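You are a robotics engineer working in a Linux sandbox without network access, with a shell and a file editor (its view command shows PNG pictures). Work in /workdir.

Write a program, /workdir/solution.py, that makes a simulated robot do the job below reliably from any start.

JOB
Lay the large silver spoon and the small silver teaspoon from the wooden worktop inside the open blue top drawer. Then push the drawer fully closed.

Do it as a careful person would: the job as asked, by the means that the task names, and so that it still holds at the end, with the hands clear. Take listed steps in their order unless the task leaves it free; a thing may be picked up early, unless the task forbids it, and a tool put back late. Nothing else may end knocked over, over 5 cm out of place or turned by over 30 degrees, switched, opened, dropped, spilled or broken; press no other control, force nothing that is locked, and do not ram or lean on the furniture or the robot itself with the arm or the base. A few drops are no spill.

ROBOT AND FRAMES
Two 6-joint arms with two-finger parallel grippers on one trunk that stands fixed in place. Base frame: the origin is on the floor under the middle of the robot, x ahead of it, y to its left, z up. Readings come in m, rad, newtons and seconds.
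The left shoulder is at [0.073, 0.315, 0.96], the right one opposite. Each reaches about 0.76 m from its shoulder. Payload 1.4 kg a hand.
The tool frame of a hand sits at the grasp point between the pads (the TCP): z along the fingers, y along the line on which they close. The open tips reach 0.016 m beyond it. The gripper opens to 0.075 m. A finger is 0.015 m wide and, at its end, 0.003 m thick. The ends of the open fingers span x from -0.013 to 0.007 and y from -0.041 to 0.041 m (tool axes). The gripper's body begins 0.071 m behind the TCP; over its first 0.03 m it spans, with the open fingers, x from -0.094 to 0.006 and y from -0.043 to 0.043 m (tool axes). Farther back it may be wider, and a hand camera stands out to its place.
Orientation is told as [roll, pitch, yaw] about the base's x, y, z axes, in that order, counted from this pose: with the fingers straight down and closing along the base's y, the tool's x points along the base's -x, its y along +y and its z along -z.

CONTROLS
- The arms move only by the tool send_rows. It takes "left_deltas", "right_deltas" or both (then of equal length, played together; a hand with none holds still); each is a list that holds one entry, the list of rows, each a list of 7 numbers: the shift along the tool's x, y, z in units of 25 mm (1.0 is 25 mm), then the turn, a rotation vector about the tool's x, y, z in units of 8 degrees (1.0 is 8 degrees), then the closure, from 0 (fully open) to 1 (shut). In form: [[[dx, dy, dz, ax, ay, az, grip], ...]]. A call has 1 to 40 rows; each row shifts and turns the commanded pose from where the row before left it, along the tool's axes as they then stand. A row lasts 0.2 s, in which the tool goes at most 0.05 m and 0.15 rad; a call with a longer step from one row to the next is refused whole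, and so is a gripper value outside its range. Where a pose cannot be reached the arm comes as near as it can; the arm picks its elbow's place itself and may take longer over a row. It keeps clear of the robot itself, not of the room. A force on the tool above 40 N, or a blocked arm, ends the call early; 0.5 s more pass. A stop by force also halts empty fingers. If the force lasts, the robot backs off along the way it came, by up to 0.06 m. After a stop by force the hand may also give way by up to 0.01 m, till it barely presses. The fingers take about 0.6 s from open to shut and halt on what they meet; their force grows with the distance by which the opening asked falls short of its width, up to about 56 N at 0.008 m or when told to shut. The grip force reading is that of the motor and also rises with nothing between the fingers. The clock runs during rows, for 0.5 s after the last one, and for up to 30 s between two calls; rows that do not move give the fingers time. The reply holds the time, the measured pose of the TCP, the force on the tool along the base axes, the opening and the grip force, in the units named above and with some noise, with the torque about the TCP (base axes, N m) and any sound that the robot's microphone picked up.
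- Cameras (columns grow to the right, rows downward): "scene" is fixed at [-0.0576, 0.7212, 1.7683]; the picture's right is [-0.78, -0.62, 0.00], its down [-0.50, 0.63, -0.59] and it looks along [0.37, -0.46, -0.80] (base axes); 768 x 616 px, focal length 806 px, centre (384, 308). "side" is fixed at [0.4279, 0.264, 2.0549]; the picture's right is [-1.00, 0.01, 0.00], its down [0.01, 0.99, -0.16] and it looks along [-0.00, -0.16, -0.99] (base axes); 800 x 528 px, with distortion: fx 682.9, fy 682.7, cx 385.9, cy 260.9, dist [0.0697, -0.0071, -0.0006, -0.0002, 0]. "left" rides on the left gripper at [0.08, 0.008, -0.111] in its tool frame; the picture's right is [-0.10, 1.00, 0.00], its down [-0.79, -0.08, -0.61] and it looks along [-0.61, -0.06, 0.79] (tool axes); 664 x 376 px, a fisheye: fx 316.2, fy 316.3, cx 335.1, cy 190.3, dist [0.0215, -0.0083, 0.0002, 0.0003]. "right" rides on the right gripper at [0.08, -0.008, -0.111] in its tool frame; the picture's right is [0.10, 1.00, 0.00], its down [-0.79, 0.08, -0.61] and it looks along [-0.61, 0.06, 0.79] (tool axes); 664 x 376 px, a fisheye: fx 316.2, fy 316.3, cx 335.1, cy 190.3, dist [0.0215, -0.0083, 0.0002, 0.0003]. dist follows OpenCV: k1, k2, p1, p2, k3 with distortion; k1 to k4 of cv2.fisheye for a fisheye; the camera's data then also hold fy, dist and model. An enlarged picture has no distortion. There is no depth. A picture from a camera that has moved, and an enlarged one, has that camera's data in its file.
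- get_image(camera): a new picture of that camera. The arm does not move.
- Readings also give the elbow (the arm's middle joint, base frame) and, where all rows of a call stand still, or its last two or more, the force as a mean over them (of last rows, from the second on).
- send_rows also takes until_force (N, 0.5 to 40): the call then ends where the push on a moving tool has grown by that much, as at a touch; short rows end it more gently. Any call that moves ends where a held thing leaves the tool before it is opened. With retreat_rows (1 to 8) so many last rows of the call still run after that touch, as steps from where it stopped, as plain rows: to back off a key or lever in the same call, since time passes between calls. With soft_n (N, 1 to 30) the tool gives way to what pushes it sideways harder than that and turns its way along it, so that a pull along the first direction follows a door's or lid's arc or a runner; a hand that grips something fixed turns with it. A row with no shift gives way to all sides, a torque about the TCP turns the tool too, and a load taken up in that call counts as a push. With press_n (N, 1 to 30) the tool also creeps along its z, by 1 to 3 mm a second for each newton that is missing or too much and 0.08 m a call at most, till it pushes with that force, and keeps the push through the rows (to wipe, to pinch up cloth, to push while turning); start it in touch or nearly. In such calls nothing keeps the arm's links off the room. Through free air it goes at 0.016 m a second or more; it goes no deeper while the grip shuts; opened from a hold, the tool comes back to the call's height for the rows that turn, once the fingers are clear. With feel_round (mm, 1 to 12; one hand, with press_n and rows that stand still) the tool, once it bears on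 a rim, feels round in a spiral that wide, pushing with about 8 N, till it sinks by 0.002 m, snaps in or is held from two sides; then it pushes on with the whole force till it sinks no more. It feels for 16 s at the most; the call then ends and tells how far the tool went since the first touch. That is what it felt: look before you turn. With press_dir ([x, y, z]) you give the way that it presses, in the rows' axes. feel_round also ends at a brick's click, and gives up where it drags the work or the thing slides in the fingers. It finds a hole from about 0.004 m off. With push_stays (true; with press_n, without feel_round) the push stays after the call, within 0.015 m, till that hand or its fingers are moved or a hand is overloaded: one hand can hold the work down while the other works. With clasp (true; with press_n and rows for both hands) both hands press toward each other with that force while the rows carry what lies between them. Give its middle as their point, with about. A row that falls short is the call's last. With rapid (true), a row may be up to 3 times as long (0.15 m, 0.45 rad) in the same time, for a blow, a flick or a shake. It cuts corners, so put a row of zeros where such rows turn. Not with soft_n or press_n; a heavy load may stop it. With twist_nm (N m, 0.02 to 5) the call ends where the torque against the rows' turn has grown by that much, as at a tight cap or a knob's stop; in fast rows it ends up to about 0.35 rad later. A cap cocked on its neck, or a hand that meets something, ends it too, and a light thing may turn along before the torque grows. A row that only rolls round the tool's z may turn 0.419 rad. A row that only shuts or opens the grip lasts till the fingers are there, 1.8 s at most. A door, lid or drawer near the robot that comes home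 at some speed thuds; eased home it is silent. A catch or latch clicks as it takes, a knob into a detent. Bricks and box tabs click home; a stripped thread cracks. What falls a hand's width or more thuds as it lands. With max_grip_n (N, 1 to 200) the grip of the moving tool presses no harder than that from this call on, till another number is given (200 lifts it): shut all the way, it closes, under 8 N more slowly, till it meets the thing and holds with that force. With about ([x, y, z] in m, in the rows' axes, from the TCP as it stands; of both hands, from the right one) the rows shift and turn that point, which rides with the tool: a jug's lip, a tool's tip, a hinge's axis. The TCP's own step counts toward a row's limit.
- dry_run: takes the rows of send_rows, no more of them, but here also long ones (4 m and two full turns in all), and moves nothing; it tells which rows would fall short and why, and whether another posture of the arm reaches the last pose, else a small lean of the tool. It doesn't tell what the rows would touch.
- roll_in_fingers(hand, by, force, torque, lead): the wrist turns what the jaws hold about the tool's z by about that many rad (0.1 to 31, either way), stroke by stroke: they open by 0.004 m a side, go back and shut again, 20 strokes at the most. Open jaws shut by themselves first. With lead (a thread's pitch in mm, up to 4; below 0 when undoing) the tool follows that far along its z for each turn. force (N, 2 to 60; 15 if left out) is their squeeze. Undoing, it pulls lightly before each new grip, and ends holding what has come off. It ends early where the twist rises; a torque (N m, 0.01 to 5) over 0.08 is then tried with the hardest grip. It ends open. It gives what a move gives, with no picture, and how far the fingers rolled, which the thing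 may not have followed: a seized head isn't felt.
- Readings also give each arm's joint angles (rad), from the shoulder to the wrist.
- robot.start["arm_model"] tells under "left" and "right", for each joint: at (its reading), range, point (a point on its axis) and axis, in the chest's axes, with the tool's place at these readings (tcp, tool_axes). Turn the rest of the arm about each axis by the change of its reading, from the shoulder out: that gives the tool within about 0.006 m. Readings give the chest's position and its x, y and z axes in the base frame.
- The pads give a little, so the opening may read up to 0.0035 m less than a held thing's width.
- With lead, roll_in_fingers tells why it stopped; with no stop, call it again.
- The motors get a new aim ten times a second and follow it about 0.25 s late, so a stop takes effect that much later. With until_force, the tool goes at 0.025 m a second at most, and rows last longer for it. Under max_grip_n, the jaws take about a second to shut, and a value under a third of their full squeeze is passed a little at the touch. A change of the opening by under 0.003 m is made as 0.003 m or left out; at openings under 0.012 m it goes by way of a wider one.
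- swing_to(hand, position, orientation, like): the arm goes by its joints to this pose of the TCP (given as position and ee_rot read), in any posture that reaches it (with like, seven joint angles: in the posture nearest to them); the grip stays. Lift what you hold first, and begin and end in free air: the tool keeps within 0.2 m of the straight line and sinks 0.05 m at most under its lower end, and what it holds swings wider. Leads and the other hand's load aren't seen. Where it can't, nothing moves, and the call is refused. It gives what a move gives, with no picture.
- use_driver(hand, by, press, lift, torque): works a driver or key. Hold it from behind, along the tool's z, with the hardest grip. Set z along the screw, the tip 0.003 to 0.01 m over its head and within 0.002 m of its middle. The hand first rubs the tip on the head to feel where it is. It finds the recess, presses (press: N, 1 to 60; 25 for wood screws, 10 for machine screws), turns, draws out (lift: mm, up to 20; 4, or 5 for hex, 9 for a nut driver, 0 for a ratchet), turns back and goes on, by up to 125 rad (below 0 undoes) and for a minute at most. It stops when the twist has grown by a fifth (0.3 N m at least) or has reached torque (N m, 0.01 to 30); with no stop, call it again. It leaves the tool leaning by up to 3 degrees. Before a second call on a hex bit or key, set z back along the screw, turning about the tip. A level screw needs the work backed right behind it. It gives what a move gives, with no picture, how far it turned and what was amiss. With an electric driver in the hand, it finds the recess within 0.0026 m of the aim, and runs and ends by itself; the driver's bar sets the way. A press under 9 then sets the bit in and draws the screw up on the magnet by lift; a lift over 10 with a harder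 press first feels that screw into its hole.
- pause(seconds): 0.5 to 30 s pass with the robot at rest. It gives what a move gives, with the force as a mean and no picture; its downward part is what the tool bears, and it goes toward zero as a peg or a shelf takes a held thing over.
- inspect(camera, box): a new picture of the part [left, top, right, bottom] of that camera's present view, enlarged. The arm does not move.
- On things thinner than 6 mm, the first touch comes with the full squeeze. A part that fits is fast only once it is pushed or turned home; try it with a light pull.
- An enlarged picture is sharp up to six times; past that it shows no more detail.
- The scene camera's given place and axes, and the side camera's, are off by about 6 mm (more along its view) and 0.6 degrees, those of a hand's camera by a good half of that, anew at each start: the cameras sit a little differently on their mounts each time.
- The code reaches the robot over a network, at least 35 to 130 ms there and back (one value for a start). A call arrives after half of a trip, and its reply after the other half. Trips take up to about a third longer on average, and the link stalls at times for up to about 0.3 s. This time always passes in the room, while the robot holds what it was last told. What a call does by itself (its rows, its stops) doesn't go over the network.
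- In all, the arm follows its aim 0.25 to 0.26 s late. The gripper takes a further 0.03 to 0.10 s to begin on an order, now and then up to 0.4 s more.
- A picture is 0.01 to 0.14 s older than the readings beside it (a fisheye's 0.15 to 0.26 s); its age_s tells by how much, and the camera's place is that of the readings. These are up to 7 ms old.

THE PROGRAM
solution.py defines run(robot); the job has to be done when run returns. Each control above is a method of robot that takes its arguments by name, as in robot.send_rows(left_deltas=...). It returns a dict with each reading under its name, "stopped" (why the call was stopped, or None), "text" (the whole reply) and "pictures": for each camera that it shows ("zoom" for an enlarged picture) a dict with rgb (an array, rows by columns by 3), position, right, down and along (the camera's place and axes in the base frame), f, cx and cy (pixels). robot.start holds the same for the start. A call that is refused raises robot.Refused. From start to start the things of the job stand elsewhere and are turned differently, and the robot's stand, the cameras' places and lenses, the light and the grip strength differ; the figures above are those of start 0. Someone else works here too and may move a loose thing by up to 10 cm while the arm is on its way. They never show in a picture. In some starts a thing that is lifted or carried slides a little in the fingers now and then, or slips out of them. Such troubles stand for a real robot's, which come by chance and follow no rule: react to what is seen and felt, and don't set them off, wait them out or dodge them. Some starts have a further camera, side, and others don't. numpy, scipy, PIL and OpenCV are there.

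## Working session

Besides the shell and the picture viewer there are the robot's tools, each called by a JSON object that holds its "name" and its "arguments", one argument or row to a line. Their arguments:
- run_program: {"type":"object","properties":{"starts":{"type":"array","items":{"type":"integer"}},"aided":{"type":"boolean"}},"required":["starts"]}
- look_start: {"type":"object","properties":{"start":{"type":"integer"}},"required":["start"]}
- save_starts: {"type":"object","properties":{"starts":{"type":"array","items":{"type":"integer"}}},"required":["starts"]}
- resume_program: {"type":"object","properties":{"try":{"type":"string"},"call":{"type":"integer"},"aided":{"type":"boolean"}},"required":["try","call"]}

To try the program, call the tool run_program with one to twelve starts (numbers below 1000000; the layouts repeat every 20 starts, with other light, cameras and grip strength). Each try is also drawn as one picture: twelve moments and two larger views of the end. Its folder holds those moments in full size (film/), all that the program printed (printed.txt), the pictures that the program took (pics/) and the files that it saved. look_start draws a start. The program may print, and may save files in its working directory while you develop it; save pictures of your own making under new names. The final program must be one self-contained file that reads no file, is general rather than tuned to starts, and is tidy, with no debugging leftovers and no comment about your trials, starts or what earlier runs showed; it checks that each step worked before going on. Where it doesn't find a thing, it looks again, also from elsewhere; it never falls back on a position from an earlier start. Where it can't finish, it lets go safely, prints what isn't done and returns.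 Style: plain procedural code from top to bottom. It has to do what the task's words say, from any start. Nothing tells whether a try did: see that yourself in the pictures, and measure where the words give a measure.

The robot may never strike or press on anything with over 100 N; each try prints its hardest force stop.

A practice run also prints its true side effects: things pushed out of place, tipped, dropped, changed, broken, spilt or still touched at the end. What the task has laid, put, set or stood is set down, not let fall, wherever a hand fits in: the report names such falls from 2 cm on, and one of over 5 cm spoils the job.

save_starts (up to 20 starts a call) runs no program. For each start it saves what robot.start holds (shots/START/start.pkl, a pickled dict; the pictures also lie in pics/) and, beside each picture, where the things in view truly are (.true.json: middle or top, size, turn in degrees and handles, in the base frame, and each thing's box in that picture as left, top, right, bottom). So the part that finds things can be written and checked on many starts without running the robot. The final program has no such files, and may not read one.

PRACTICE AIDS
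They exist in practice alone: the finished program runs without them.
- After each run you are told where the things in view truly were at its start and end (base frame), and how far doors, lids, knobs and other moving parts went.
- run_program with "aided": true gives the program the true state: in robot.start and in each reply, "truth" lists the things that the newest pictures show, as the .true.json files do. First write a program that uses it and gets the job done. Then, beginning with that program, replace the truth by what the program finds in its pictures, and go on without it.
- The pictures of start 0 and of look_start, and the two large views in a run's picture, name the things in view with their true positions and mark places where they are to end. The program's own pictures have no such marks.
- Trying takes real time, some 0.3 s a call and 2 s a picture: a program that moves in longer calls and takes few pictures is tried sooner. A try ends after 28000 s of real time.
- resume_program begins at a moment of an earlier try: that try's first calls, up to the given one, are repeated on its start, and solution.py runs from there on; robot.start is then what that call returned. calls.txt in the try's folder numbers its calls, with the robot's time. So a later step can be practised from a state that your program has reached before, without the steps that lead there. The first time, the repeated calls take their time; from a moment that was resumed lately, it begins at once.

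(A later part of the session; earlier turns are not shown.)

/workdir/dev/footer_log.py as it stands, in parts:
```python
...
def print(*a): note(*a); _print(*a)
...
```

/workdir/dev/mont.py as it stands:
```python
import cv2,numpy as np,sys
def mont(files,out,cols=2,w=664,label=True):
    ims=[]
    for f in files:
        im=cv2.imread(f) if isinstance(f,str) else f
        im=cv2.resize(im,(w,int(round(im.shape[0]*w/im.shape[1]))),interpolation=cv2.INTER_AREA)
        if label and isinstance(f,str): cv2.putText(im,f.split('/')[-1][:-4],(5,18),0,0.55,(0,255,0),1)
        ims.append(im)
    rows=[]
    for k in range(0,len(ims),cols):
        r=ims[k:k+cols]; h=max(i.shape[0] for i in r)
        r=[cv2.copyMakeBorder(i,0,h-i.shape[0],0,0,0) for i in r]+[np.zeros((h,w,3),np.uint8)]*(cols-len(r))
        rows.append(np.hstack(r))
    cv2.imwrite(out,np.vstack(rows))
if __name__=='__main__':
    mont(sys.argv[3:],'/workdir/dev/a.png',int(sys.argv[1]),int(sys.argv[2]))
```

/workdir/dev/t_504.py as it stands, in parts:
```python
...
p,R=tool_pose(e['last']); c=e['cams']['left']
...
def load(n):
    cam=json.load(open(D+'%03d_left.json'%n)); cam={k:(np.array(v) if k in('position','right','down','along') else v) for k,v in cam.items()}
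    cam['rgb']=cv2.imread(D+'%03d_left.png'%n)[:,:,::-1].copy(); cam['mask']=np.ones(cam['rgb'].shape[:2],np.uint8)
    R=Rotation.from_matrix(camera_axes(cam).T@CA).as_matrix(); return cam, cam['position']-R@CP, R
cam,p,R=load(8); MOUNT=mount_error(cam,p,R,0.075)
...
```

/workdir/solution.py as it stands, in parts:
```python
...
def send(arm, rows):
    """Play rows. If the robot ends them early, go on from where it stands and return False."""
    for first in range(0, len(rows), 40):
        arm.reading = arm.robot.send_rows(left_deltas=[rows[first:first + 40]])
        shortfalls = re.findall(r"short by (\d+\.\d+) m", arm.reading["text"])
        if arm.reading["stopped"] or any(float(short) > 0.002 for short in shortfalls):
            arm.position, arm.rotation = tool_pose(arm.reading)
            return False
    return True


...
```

{"name": "run_program", "arguments": {
  "starts": [520,521,522,523,524,525,526,527,528,529]
}}

```text
start 520: the program ran to its end; ended at 211 s after 98 calls; force stops 0; side effects: none; picture: runs/045_start520/film.png
truly, at the start (base frame, m): spoon middle [0.582, 0.353, 0.919], turned 121.0 degrees; top shake counter drawer inside top [0.64, 0.168, 0.76], turned -45.0 degrees; teaspoon middle [0.553, 0.277, 0.917], turned 135.0 degrees; top shake counter drawer middle [0.593, 0.121, 0.778], slid to 0.32 (shut 0.0, open 0.475); gym towel middle [0.543, -0.324, 1.132], its own corners [[0.639, -0.222, 1.019], [0.444, -0.405, 1.032], [0.455, -0.423, 1.026], [0.645, -0.238, 1.037]], 12% lying open; shaker cup middle [0.622, 0.622, 0.985], turned 135.0 degrees
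truly, at the end (base frame, m): spoon middle [0.767, 0.285, 0.769], turned 145.0 degrees; teaspoon middle [0.749, 0.38, 0.767], turned 136.0 degrees; top shake counter drawer middle [0.819, 0.347, 0.778], slid to -0.0 (shut 0.0, open 0.475); gym towel middle [0.543, -0.324, 1.132], its own corners [[0.639, -0.222, 1.019], [0.444, -0.405, 1.032], [0.455, -0.423, 1.026], [0.645, -0.238, 1.037]], 12% lying open
truly, parts that move: top shake counter drawer slides from 0 (shut) to 475 (open) mm: 320 at the start, 0 to 320.1 on the way, -0 at the end; shake mixer power switch slides from 0 (shut) to 16 (open) mm: 0 at the start, 0 to 0 on the way, 0 at the end; second shake counter drawer slides from 0 (shut) to 475 (open) mm: 0 at the start, 0 to 0 on the way, 0 at the end
The teaspoon lies in the drawer.
The spoon lies in the drawer.
The drawer is shut.

start 521: the program ran to its end; ended at 180 s after 87 calls; force stops 0; side effects: none; picture: runs/045_start521/film.png
truly, at the start (base frame, m): spoon middle [0.598, 0.363, 0.919], turned 130.0 degrees; top shake counter drawer inside top [0.64, 0.168, 0.76], turned -45.0 degrees; teaspoon middle [0.577, 0.266, 0.917], turned -34.0 degrees; top shake counter drawer middle [0.593, 0.121, 0.778], slid to 0.32 (shut 0.0, open 0.475); gym towel middle [0.543, -0.324, 1.132], its own corners [[0.639, -0.222, 1.019], [0.444, -0.405, 1.032], [0.455, -0.423, 1.026], [0.645, -0.238, 1.037]], 12% lying open; shaker cup middle [0.622, 0.622, 0.985], turned 135.0 degrees
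truly, at the end (base frame, m): spoon middle [0.751, 0.353, 0.768], turned 111.0 degrees; teaspoon middle [0.794, 0.371, 0.767], turned -48.0 degrees; top shake counter drawer middle [0.819, 0.347, 0.778], slid to 0.0 (shut 0.0, open 0.475); gym towel middle [0.543, -0.324, 1.132], its own corners [[0.639, -0.222, 1.019], [0.444, -0.405, 1.032], [0.455, -0.423, 1.026], [0.645, -0.238, 1.037]], 12% lying open
truly, parts that move: top shake counter drawer slides from 0 (shut) to 475 (open) mm: 320 at the start, 0 to 320 on the way, 0 at the end; shake mixer power switch slides from 0 (shut) to 16 (open) mm: 0 at the start, 0 to 0 on the way, 0 at the end; second shake counter drawer slides from 0 (shut) to 475 (open) mm: 0 at the start, 0 to 0 on the way, 0 at the end; third shake counter drawer slides from 0 (shut) to 475 (open) mm: 0 at the start, 0 to 0 on the way, 0 at the end
The teaspoon lies in the drawer.
The spoon lies in the drawer.
The drawer is shut.

start 522: the program ran to its end; ended at 191 s after 87 calls; force stops 0; side effects: none; picture: runs/045_start522/film.png
truly, at the start (base frame, m): spoon middle [0.546, 0.273, 0.919], turned 163.0 degrees; top shake counter drawer inside top [0.64, 0.027, 0.76], turned -45.0 degrees; teaspoon middle [0.553, 0.136, 0.917], turned 135.0 degrees; top shake counter drawer middle [0.593, -0.02, 0.778], slid to 0.32 (shut 0.0, open 0.475); gym towel middle [0.543, -0.465, 1.132], its own corners [[0.639, -0.363, 1.019], [0.444, -0.546, 1.032], [0.455, -0.564, 1.026], [0.645, -0.38, 1.037]], 12% lying open; shaker cup middle [0.622, 0.481, 0.985], turned 135.0 degrees; shaker lid middle [0.622, 0.481, 1.077], turned 135.0 degrees
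truly, at the end (base frame, m): spoon middle [0.735, 0.194, 0.769], turned 135.0 degrees; teaspoon middle [0.776, 0.234, 0.767], turned 136.0 degrees; top shake counter drawer middle [0.819, 0.206, 0.778], slid to -0.0 (shut 0.0, open 0.475); gym towel middle [0.543, -0.465, 1.132], its own corners [[0.639, -0.363, 1.019], [0.444, -0.546, 1.032], [0.455, -0.564, 1.026], [0.645, -0.38, 1.037]], 12% lying open
truly, parts that move: top shake counter drawer slides from 0 (shut) to 475 (open) mm: 320 at the start, 0 to 320.1 on the way, -0 at the end; shake mixer power switch slides from 0 (shut) to 16 (open) mm: 0 at the start, 0 to 0 on the way, 0 at the end; second shake counter drawer slides from 0 (shut) to 475 (open) mm: 0 at the start, 0 to 0 on the way, 0 at the end; third shake counter drawer slides from 0 (shut) to 475 (open) mm: 0 at the start, 0 to 0 on the way, 0 at the end; shake mixer cup holder turns from 0 (shut) to 360 (open) degrees: -0 at the start, -0 to -0 on the way, -0 at the end
The teaspoon lies in the drawer.
The spoon lies in the drawer.
The drawer is shut.

start 523: the program ran to its end; ended at 177 s after 84 calls; force stops 0; side effects: none; picture: runs/045_start523/film.png
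truly, at the start (base frame, m): spoon middle [0.634, 0.229, 0.919], turned 146.0 degrees; top shake counter drawer inside top [0.64, 0.027, 0.76], turned -45.0 degrees; teaspoon middle [0.648, 0.104, 0.917], turned -47.0 degrees; top shake counter drawer middle [0.593, -0.02, 0.778], slid to 0.32 (shut 0.0, open 0.475); gym towel middle [0.543, -0.465, 1.132], its own corners [[0.639, -0.363, 1.019], [0.444, -0.546, 1.032], [0.455, -0.564, 1.026], [0.645, -0.38, 1.037]], 12% lying open; shaker cup middle [0.622, 0.481, 0.985], turned 135.0 degrees; whey tablet middle [0.73, 0.281, 0.922], turned 135.0 degrees; shaker lid middle [0.622, 0.481, 1.077], turned 135.0 degrees; whey tablet middle [0.74, 0.243, 0.922], turned -175.0 degrees; whey tablet dish middle [0.746, 0.265, 0.917], turned 135.0 degrees
truly, at the end (base frame, m): spoon middle [0.745, 0.202, 0.769], turned 136.0 degrees; teaspoon middle [0.818, 0.21, 0.767], turned -48.0 degrees; top shake counter drawer middle [0.819, 0.206, 0.778], slid to -0.0 (shut 0.0, open 0.475); gym towel middle [0.543, -0.465, 1.132], its own corners [[0.639, -0.363, 1.019], [0.444, -0.546, 1.032], [0.455, -0.564, 1.026], [0.645, -0.38, 1.037]], 12% lying open
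truly, parts that move: top shake counter drawer slides from 0 (shut) to 475 (open) mm: 320 at the start, 0 to 320 on the way, -0 at the end; shake mixer power switch slides from 0 (shut) to 16 (open) mm: 0 at the start, 0 to 0 on the way, 0 at the end; shake mixer cup holder turns from 0 (shut) to 360 (open) degrees: -0 at the start, -0 to -0 on the way, -0 at the end; second shake counter drawer slides from 0 (shut) to 475 (open) mm: 0 at the start, 0 to 0 on the way, 0 at the end
The teaspoon lies in the drawer.
The spoon lies in the drawer.
The drawer is shut.

start 524: the program ran to its end; ended at 424 s after 184 calls; force stops 0; side effects: none; picture: runs/045_start524/film.png
truly, at the start (base frame, m): spoon middle [0.576, 0.387, 0.919], turned -63.0 degrees; top shake counter drawer inside top [0.64, 0.168, 0.76], turned -45.0 degrees; teaspoon middle [0.553, 0.277, 0.917], turned 135.0 degrees; top shake counter drawer middle [0.593, 0.121, 0.778], slid to 0.32 (shut 0.0, open 0.475); gym towel middle [0.543, -0.324, 1.132], its own corners [[0.639, -0.222, 1.019], [0.444, -0.405, 1.032], [0.455, -0.423, 1.026], [0.645, -0.238, 1.037]], 12% lying open; shaker cup middle [0.622, 0.622, 0.985], turned 135.0 degrees
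truly, at the end (base frame, m): spoon middle [0.743, 0.357, 0.769], turned 120.0 degrees; teaspoon middle [0.778, 0.385, 0.767], turned 131.0 degrees; top shake counter drawer middle [0.819, 0.347, 0.778], slid to 0.0 (shut 0.0, open 0.475); gym towel middle [0.543, -0.324, 1.132], its own corners [[0.639, -0.222, 1.019], [0.444, -0.405, 1.032], [0.455, -0.423, 1.026], [0.645, -0.238, 1.037]], 12% lying open
truly, parts that move: top shake counter drawer slides from 0 (shut) to 475 (open) mm: 320 at the start, 0 to 320.2 on the way, 0 at the end; shake mixer power switch slides from 0 (shut) to 16 (open) mm: 0 at the start, 0 to 0 on the way, 0 at the end; second shake counter drawer slides from 0 (shut) to 475 (open) mm: 0 at the start, 0 to 0 on the way, 0 at the end; third shake counter drawer slides from 0 (shut) to 475 (open) mm: 0 at the start, 0 to 0 on the way, 0 at the end; shake mixer cup holder turns from 0 (shut) to 360 (open) degrees: -0 at the start, -0 to -0 on the way, -0 at the end
The teaspoon lies in the drawer.
The spoon lies in the drawer.
The drawer is shut.

start 525: the program ran to its end; ended at 183 s after 90 calls; force stops 0; side effects: none; picture: runs/045_start525/film.png
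truly, at the start (base frame, m): spoon middle [0.547, 0.227, 0.919], turned 128.0 degrees; top shake counter drawer inside top [0.64, 0.027, 0.76], turned -45.0 degrees; teaspoon middle [0.553, 0.136, 0.917], turned 135.0 degrees; top shake counter drawer middle [0.593, -0.02, 0.778], slid to 0.32 (shut 0.0, open 0.475); gym towel middle [0.543, -0.465, 1.132], its own corners [[0.639, -0.363, 1.019], [0.444, -0.546, 1.032], [0.455, -0.564, 1.026], [0.645, -0.38, 1.037]], 12% lying open; shaker cup middle [0.622, 0.481, 0.985], turned 135.0 degrees; whey tablet middle [0.73, 0.281, 0.922], turned 135.0 degrees; shaker lid middle [0.622, 0.481, 1.077], turned 135.0 degrees; whey tablet middle [0.74, 0.243, 0.922], turned -175.0 degrees; whey tablet dish middle [0.746, 0.265, 0.917], turned 135.0 degrees
truly, at the end (base frame, m): spoon middle [0.737, 0.184, 0.769], turned 161.0 degrees; teaspoon middle [0.775, 0.238, 0.767], turned 134.0 degrees; top shake counter drawer middle [0.819, 0.206, 0.778], slid to -0.0 (shut 0.0, open 0.475); gym towel middle [0.543, -0.465, 1.132], its own corners [[0.639, -0.363, 1.019], [0.444, -0.546, 1.032], [0.455, -0.564, 1.026], [0.645, -0.38, 1.037]], 12% lying open
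truly, parts that move: top shake counter drawer slides from 0 (shut) to 475 (open) mm: 320 at the start, 0 to 320.2 on the way, -0 at the end; shake mixer power switch slides from 0 (shut) to 16 (open) mm: 0 at the start, 0 to 0 on the way, 0 at the end; shake mixer cup holder turns from 0 (shut) to 360 (open) degrees: -0 at the start, -0 to -0 on the way, -0 at the end; second shake counter drawer slides from 0 (shut) to 475 (open) mm: 0 at the start, 0 to 0 on the way, 0 at the end; third shake counter drawer slides from 0 (shut) to 475 (open) mm: 0 at the start, 0 to 0 on the way, 0 at the end
The teaspoon lies in the drawer.
The spoon lies in the drawer.
The drawer is shut.

start 526: the program ran to its end; ended at 159 s after 77 calls; force stops 0; side effects: none; picture: runs/045_start526/film.png
truly, at the start (base frame, m): spoon middle [0.553, 0.279, 0.919], turned 150.0 degrees; top shake counter drawer inside top [0.604, 0.062, 0.76], turned -45.0 degrees; teaspoon middle [0.538, 0.166, 0.917], turned -31.0 degrees; top shake counter drawer middle [0.557, 0.015, 0.778], slid to 0.32 (shut 0.0, open 0.475); gym towel middle [0.508, -0.43, 1.132], its own corners [[0.603, -0.328, 1.019], [0.409, -0.511, 1.032], [0.42, -0.529, 1.026], [0.61, -0.344, 1.037]], 12% lying open; shaker cup middle [0.587, 0.516, 0.985], turned 135.0 degrees; shaker lid middle [0.587, 0.516, 1.077], turned 135.0 degrees; shaker cup middle [0.672, 0.46, 0.985], turned 135.0 degrees; shaker lid middle [0.672, 0.46, 1.077], turned 135.0 degrees
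truly, at the end (base frame, m): spoon middle [0.709, 0.233, 0.769], turned 135.0 degrees; teaspoon middle [0.763, 0.264, 0.767], turned -44.0 degrees; top shake counter drawer middle [0.784, 0.241, 0.778], slid to -0.0 (shut 0.0, open 0.475); gym towel middle [0.508, -0.43, 1.132], its own corners [[0.603, -0.328, 1.019], [0.409, -0.511, 1.032], [0.42, -0.529, 1.026], [0.61, -0.344, 1.037]], 12% lying open
truly, parts that move: top shake counter drawer slides from 0 (shut) to 475 (open) mm: 320 at the start, 0 to 320 on the way, -0 at the end; shake mixer power switch slides from 0 (shut) to 16 (open) mm: 0 at the start, 0 to 0 on the way, 0 at the end; second shake counter drawer slides from 0 (shut) to 475 (open) mm: 0 at the start, 0 to 0 on the way, 0 at the end; third shake counter drawer slides from 0 (shut) to 475 (open) mm: 0 at the start, 0 to 0 on the way, 0 at the end
The teaspoon lies in the drawer.
The spoon lies in the drawer.
The drawer is shut.

start 527: the program ran to its end; ended at 196 s after 92 calls; force stops 0; side effects: none; picture: runs/045_start527/film.png
truly, at the start (base frame, m): spoon middle [0.623, 0.346, 0.919], turned 137.0 degrees; top shake counter drawer inside top [0.64, 0.168, 0.76], turned -45.0 degrees; teaspoon middle [0.553, 0.277, 0.917], turned 135.0 degrees; top shake counter drawer middle [0.593, 0.121, 0.778], slid to 0.32 (shut 0.0, open 0.475); gym towel middle [0.543, -0.324, 1.132], its own corners [[0.639, -0.222, 1.019], [0.444, -0.405, 1.032], [0.455, -0.423, 1.026], [0.645, -0.238, 1.037]], 12% lying open; shaker cup middle [0.622, 0.622, 0.985], turned 135.0 degrees; shaker lid middle [0.622, 0.622, 1.077], turned 135.0 degrees
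truly, at the end (base frame, m): spoon middle [0.739, 0.339, 0.769], turned 135.0 degrees; teaspoon middle [0.778, 0.379, 0.767], turned 135.0 degrees; top shake counter drawer middle [0.819, 0.347, 0.778], slid to -0.0 (shut 0.0, open 0.475); gym towel middle [0.543, -0.324, 1.132], its own corners [[0.639, -0.222, 1.019], [0.444, -0.405, 1.032], [0.455, -0.423, 1.026], [0.645, -0.238, 1.037]], 12% lying open
truly, parts that move: top shake counter drawer slides from 0 (shut) to 475 (open) mm: 320 at the start, 0 to 320 on the way, -0 at the end; shake mixer power switch slides from 0 (shut) to 16 (open) mm: 0 at the start, 0 to 0 on the way, 0 at the end; shake mixer cup holder turns from 0 (shut) to 360 (open) degrees: -0 at the start, -0 to -0 on the way, -0 at the end; second shake counter drawer slides from 0 (shut) to 475 (open) mm: 0 at the start, 0 to 0 on the way, 0 at the end; third shake counter drawer slides from 0 (shut) to 475 (open) mm: 0 at the start, 0 to 0 on the way, 0 at the end
The teaspoon lies in the drawer.
The spoon lies in the drawer.
The drawer is shut.

start 528: the program ran to its end; ended at 198 s after 99 calls; force stops 0; side effects: none; picture: runs/045_start528/film.png
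truly, at the start (base frame, m): spoon middle [0.525, 0.194, 0.919], turned 127.0 degrees; top shake counter drawer inside top [0.604, 0.062, 0.76], turned -45.0 degrees; teaspoon middle [0.535, 0.281, 0.917], turned -41.0 degrees; top shake counter drawer middle [0.557, 0.015, 0.778], slid to 0.32 (shut 0.0, open 0.475); gym towel middle [0.508, -0.43, 1.132], its own corners [[0.603, -0.328, 1.019], [0.409, -0.511, 1.032], [0.42, -0.529, 1.026], [0.61, -0.344, 1.037]], 12% lying open; whey tablet middle [0.694, 0.317, 0.922], turned 135.0 degrees; shaker cup middle [0.587, 0.516, 0.985], turned 135.0 degrees; whey tablet middle [0.705, 0.278, 0.922], turned -175.0 degrees; whey tablet dish middle [0.711, 0.301, 0.917], turned 135.0 degrees; shaker lid middle [0.587, 0.516, 1.077], turned 135.0 degrees; shaker cup middle [0.672, 0.46, 0.985], turned 135.0 degrees; whey tablet middle [0.733, 0.307, 0.922], turned -125.0 degrees
truly, at the end (base frame, m): spoon middle [0.712, 0.213, 0.769], turned 138.0 degrees; teaspoon middle [0.771, 0.251, 0.767], turned -45.0 degrees; top shake counter drawer middle [0.784, 0.241, 0.778], slid to -0.0 (shut 0.0, open 0.475); gym towel middle [0.508, -0.43, 1.132], its own corners [[0.603, -0.328, 1.019], [0.409, -0.511, 1.032], [0.42, -0.529, 1.026], [0.61, -0.344, 1.037]], 12% lying open
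truly, parts that move: top shake counter drawer slides from 0 (shut) to 475 (open) mm: 320 at the start, 0 to 320.2 on the way, -0 at the end; shake mixer power switch slides from 0 (shut) to 16 (open) mm: 0 at the start, 0 to 0 on the way, 0 at the end; second shake counter drawer slides from 0 (shut) to 475 (open) mm: 0 at the start, 0 to 0 on the way, 0 at the end; third shake counter drawer slides from 0 (shut) to 475 (open) mm: 0 at the start, 0 to 0 on the way, 0 at the end
The teaspoon lies in the drawer.
The spoon lies in the drawer.
The drawer is shut.

start 529: the program ran to its end; ended at 202 s after 98 calls; force stops 0; side effects: none; picture: runs/045_start529/film.png
truly, at the start (base frame, m): spoon middle [0.677, 0.118, 0.919], turned -33.0 degrees; top shake counter drawer inside top [0.71, 0.027, 0.76], turned -45.0 degrees; teaspoon middle [0.735, 0.165, 0.917], turned 138.0 degrees; top shake counter drawer middle [0.663, -0.02, 0.778], slid to 0.32 (shut 0.0, open 0.475); gym towel middle [0.614, -0.465, 1.132], its own corners [[0.709, -0.363, 1.019], [0.515, -0.546, 1.032], [0.526, -0.564, 1.026], [0.716, -0.38, 1.037]], 12% lying open; shaker cup middle [0.693, 0.481, 0.985], turned 135.0 degrees
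truly, at the end (base frame, m): spoon middle [0.89, 0.201, 0.768], turned -45.0 degrees; teaspoon middle [0.803, 0.229, 0.767], turned 112.0 degrees; top shake counter drawer middle [0.89, 0.206, 0.778], slid to -0.0 (shut 0.0, open 0.475); gym towel middle [0.614, -0.465, 1.132], its own corners [[0.709, -0.363, 1.019], [0.515, -0.546, 1.032], [0.526, -0.564, 1.026], [0.716, -0.38, 1.037]], 12% lying open
truly, parts that move: top shake counter drawer slides from 0 (shut) to 475 (open) mm: 320 at the start, -0 to 320 on the way, -0 at the end; shake mixer power switch slides from 0 (shut) to 16 (open) mm: 0 at the start, 0 to 0 on the way, 0 at the end; second shake counter drawer slides from 0 (shut) to 475 (open) mm: 0 at the start, 0 to 0 on the way, 0 at the end; third shake counter drawer slides from 0 (shut) to 475 (open) mm: 0 at the start, 0 to 0 on the way, 0 at the end; shake mixer cup holder turns from 0 (shut) to 360 (open) degrees: -0 at the start, -0 to -0 on the way, -0 at the end
The spoon lies in the drawer.
The teaspoon lies in the drawer.
The drawer is shut.
```

```bash
cd /workdir/dev; cat > t_slips.py <<'E'
import t_504
from t_504 import *
for d in sorted(glob.glob('/workdir/runs/04[45]_*')):
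    t_504.D=d+'/pics/'
    C=[l.split() for l in open(d+'/calls.txt')]
    P=[f.split('/')[-1] for f in sorted(glob.glob(d+'/pics/*.png')) if not f.split('/')[-1].startswith('000')]
    I=[i for i,c in enumerate(C) if c[3]=='get_image']; assert len(I)==len(P)
    Z=[load(int(p[:3]))[1][2] if 'left' in p else 9 for p in P]; T=[float(c[1]) for c in C]
    out=[]
    for k in range(len(I)-1):
        i=I[k]; steps=np.diff(T[i-4:i]) if i>4 else [0]
        if all(1.05<s<1.45 for s in steps):
            out.append('%s:z%.2f/%d%s'%(P[k][:3],Z[k],I[k+1]-i-1,'R' if abs(Z[k+1]-Z[k])<0.004 and I[k+1]-i<12 else ''))
    print(d[-3:],' '.join(out))
E
python t_slips.py; md5sum ../solution.py; ls /workdir
```

```text
510 023:z0.93/14 156:z0.92/13
511 026:z0.93/6R 034:z0.93/14 096:z0.93/14
512 027:z0.93/14 093:z0.93/14
513 024:z0.92/6R 033:z0.92/14 117:z0.92/6R 124:z0.92/14
514 030:z0.93/14 068:z0.93/14
515 040:z0.92/14 079:z0.92/13
516 030:z0.93/7R 039:z0.93/14 108:z0.92/14
517 048:z0.93/14 112:z0.93/14
518 024:z0.93/14 065:z0.93/14
519 024:z0.93/14 068:z0.94/6R 076:z0.94/14
520 048:z0.92/14 087:z0.92/14
521 024:z0.93/14 077:z0.93/13
522 040:z0.93/14 077:z0.93/14
523 034:z0.94/14 075:z0.94/13
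524 023:z0.92/14 189:z0.92/14
525 041:z0.93/14 078:z0.93/14
526 025:z0.93/14 062:z0.93/14
527 041:z0.94/14 081:z0.94/14
528 026:z0.93/14 066:z0.93/6 092:z0.93/14
529 025:z0.93/14 090:z0.93/14
7f704d0dd6cc961d58f41ab9495e6354  ../solution.py
dev
pics
runs
shots
solution.py
start0
```

View /workdir/runs/045_start524/film.png

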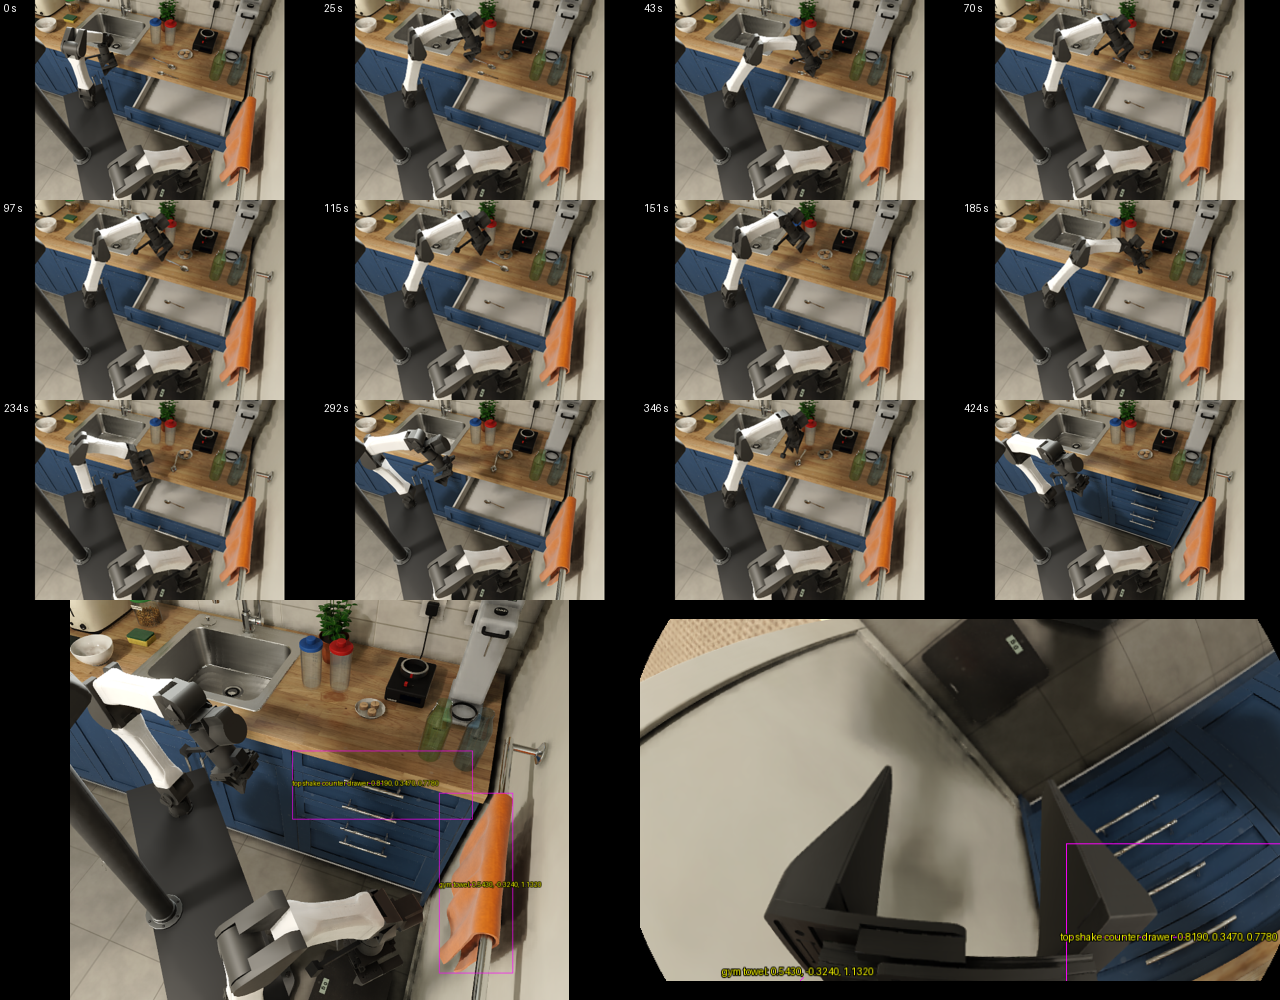

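```bash
cd /workdir/runs/045_start528; F=$(ls pics/*_left.png | awk -F/ '{n=substr($2,1,3)+0} n>=66' | head -2); echo $F; python /workdir/dev/mont.py 3 420 $F pics/092_left.png; sed -n '50,68p' calls.txt | sed 's/send_rows/r/;s/get_image/IMG/' | tr '\n' ';'; cmp solution.py /workdir/solution.py && echo same
```

```text
pics/066_left.png pics/074_left.png
50 99.9 s r;51 99.9 s IMG;52 101.7 s r;53 103.6 s r;54 105.2 s r;55 106.4 s r;56 108.1 s r;57 110.7 s r;58 110.8 s IMG;59 117.9 s r;60 118.0 s IMG;61 123.6 s r;62 125.6 s r;63 126.6 s r;64 127.6 s r;65 127.6 s IMG;66 128.8 s r;67 129.8 s r;68 130.9 s r;same
```

View /workdir/dev/a.png

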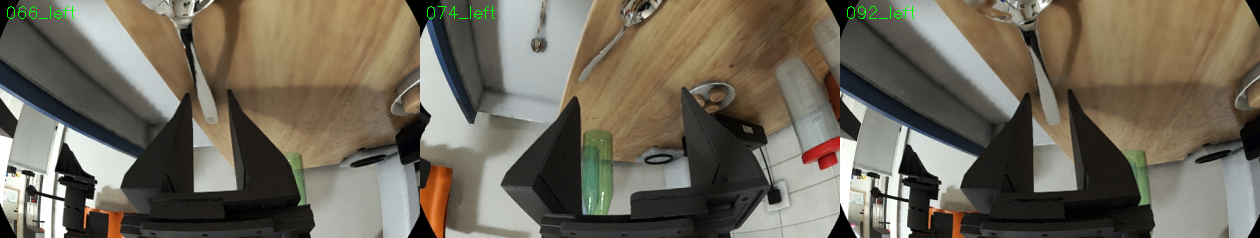

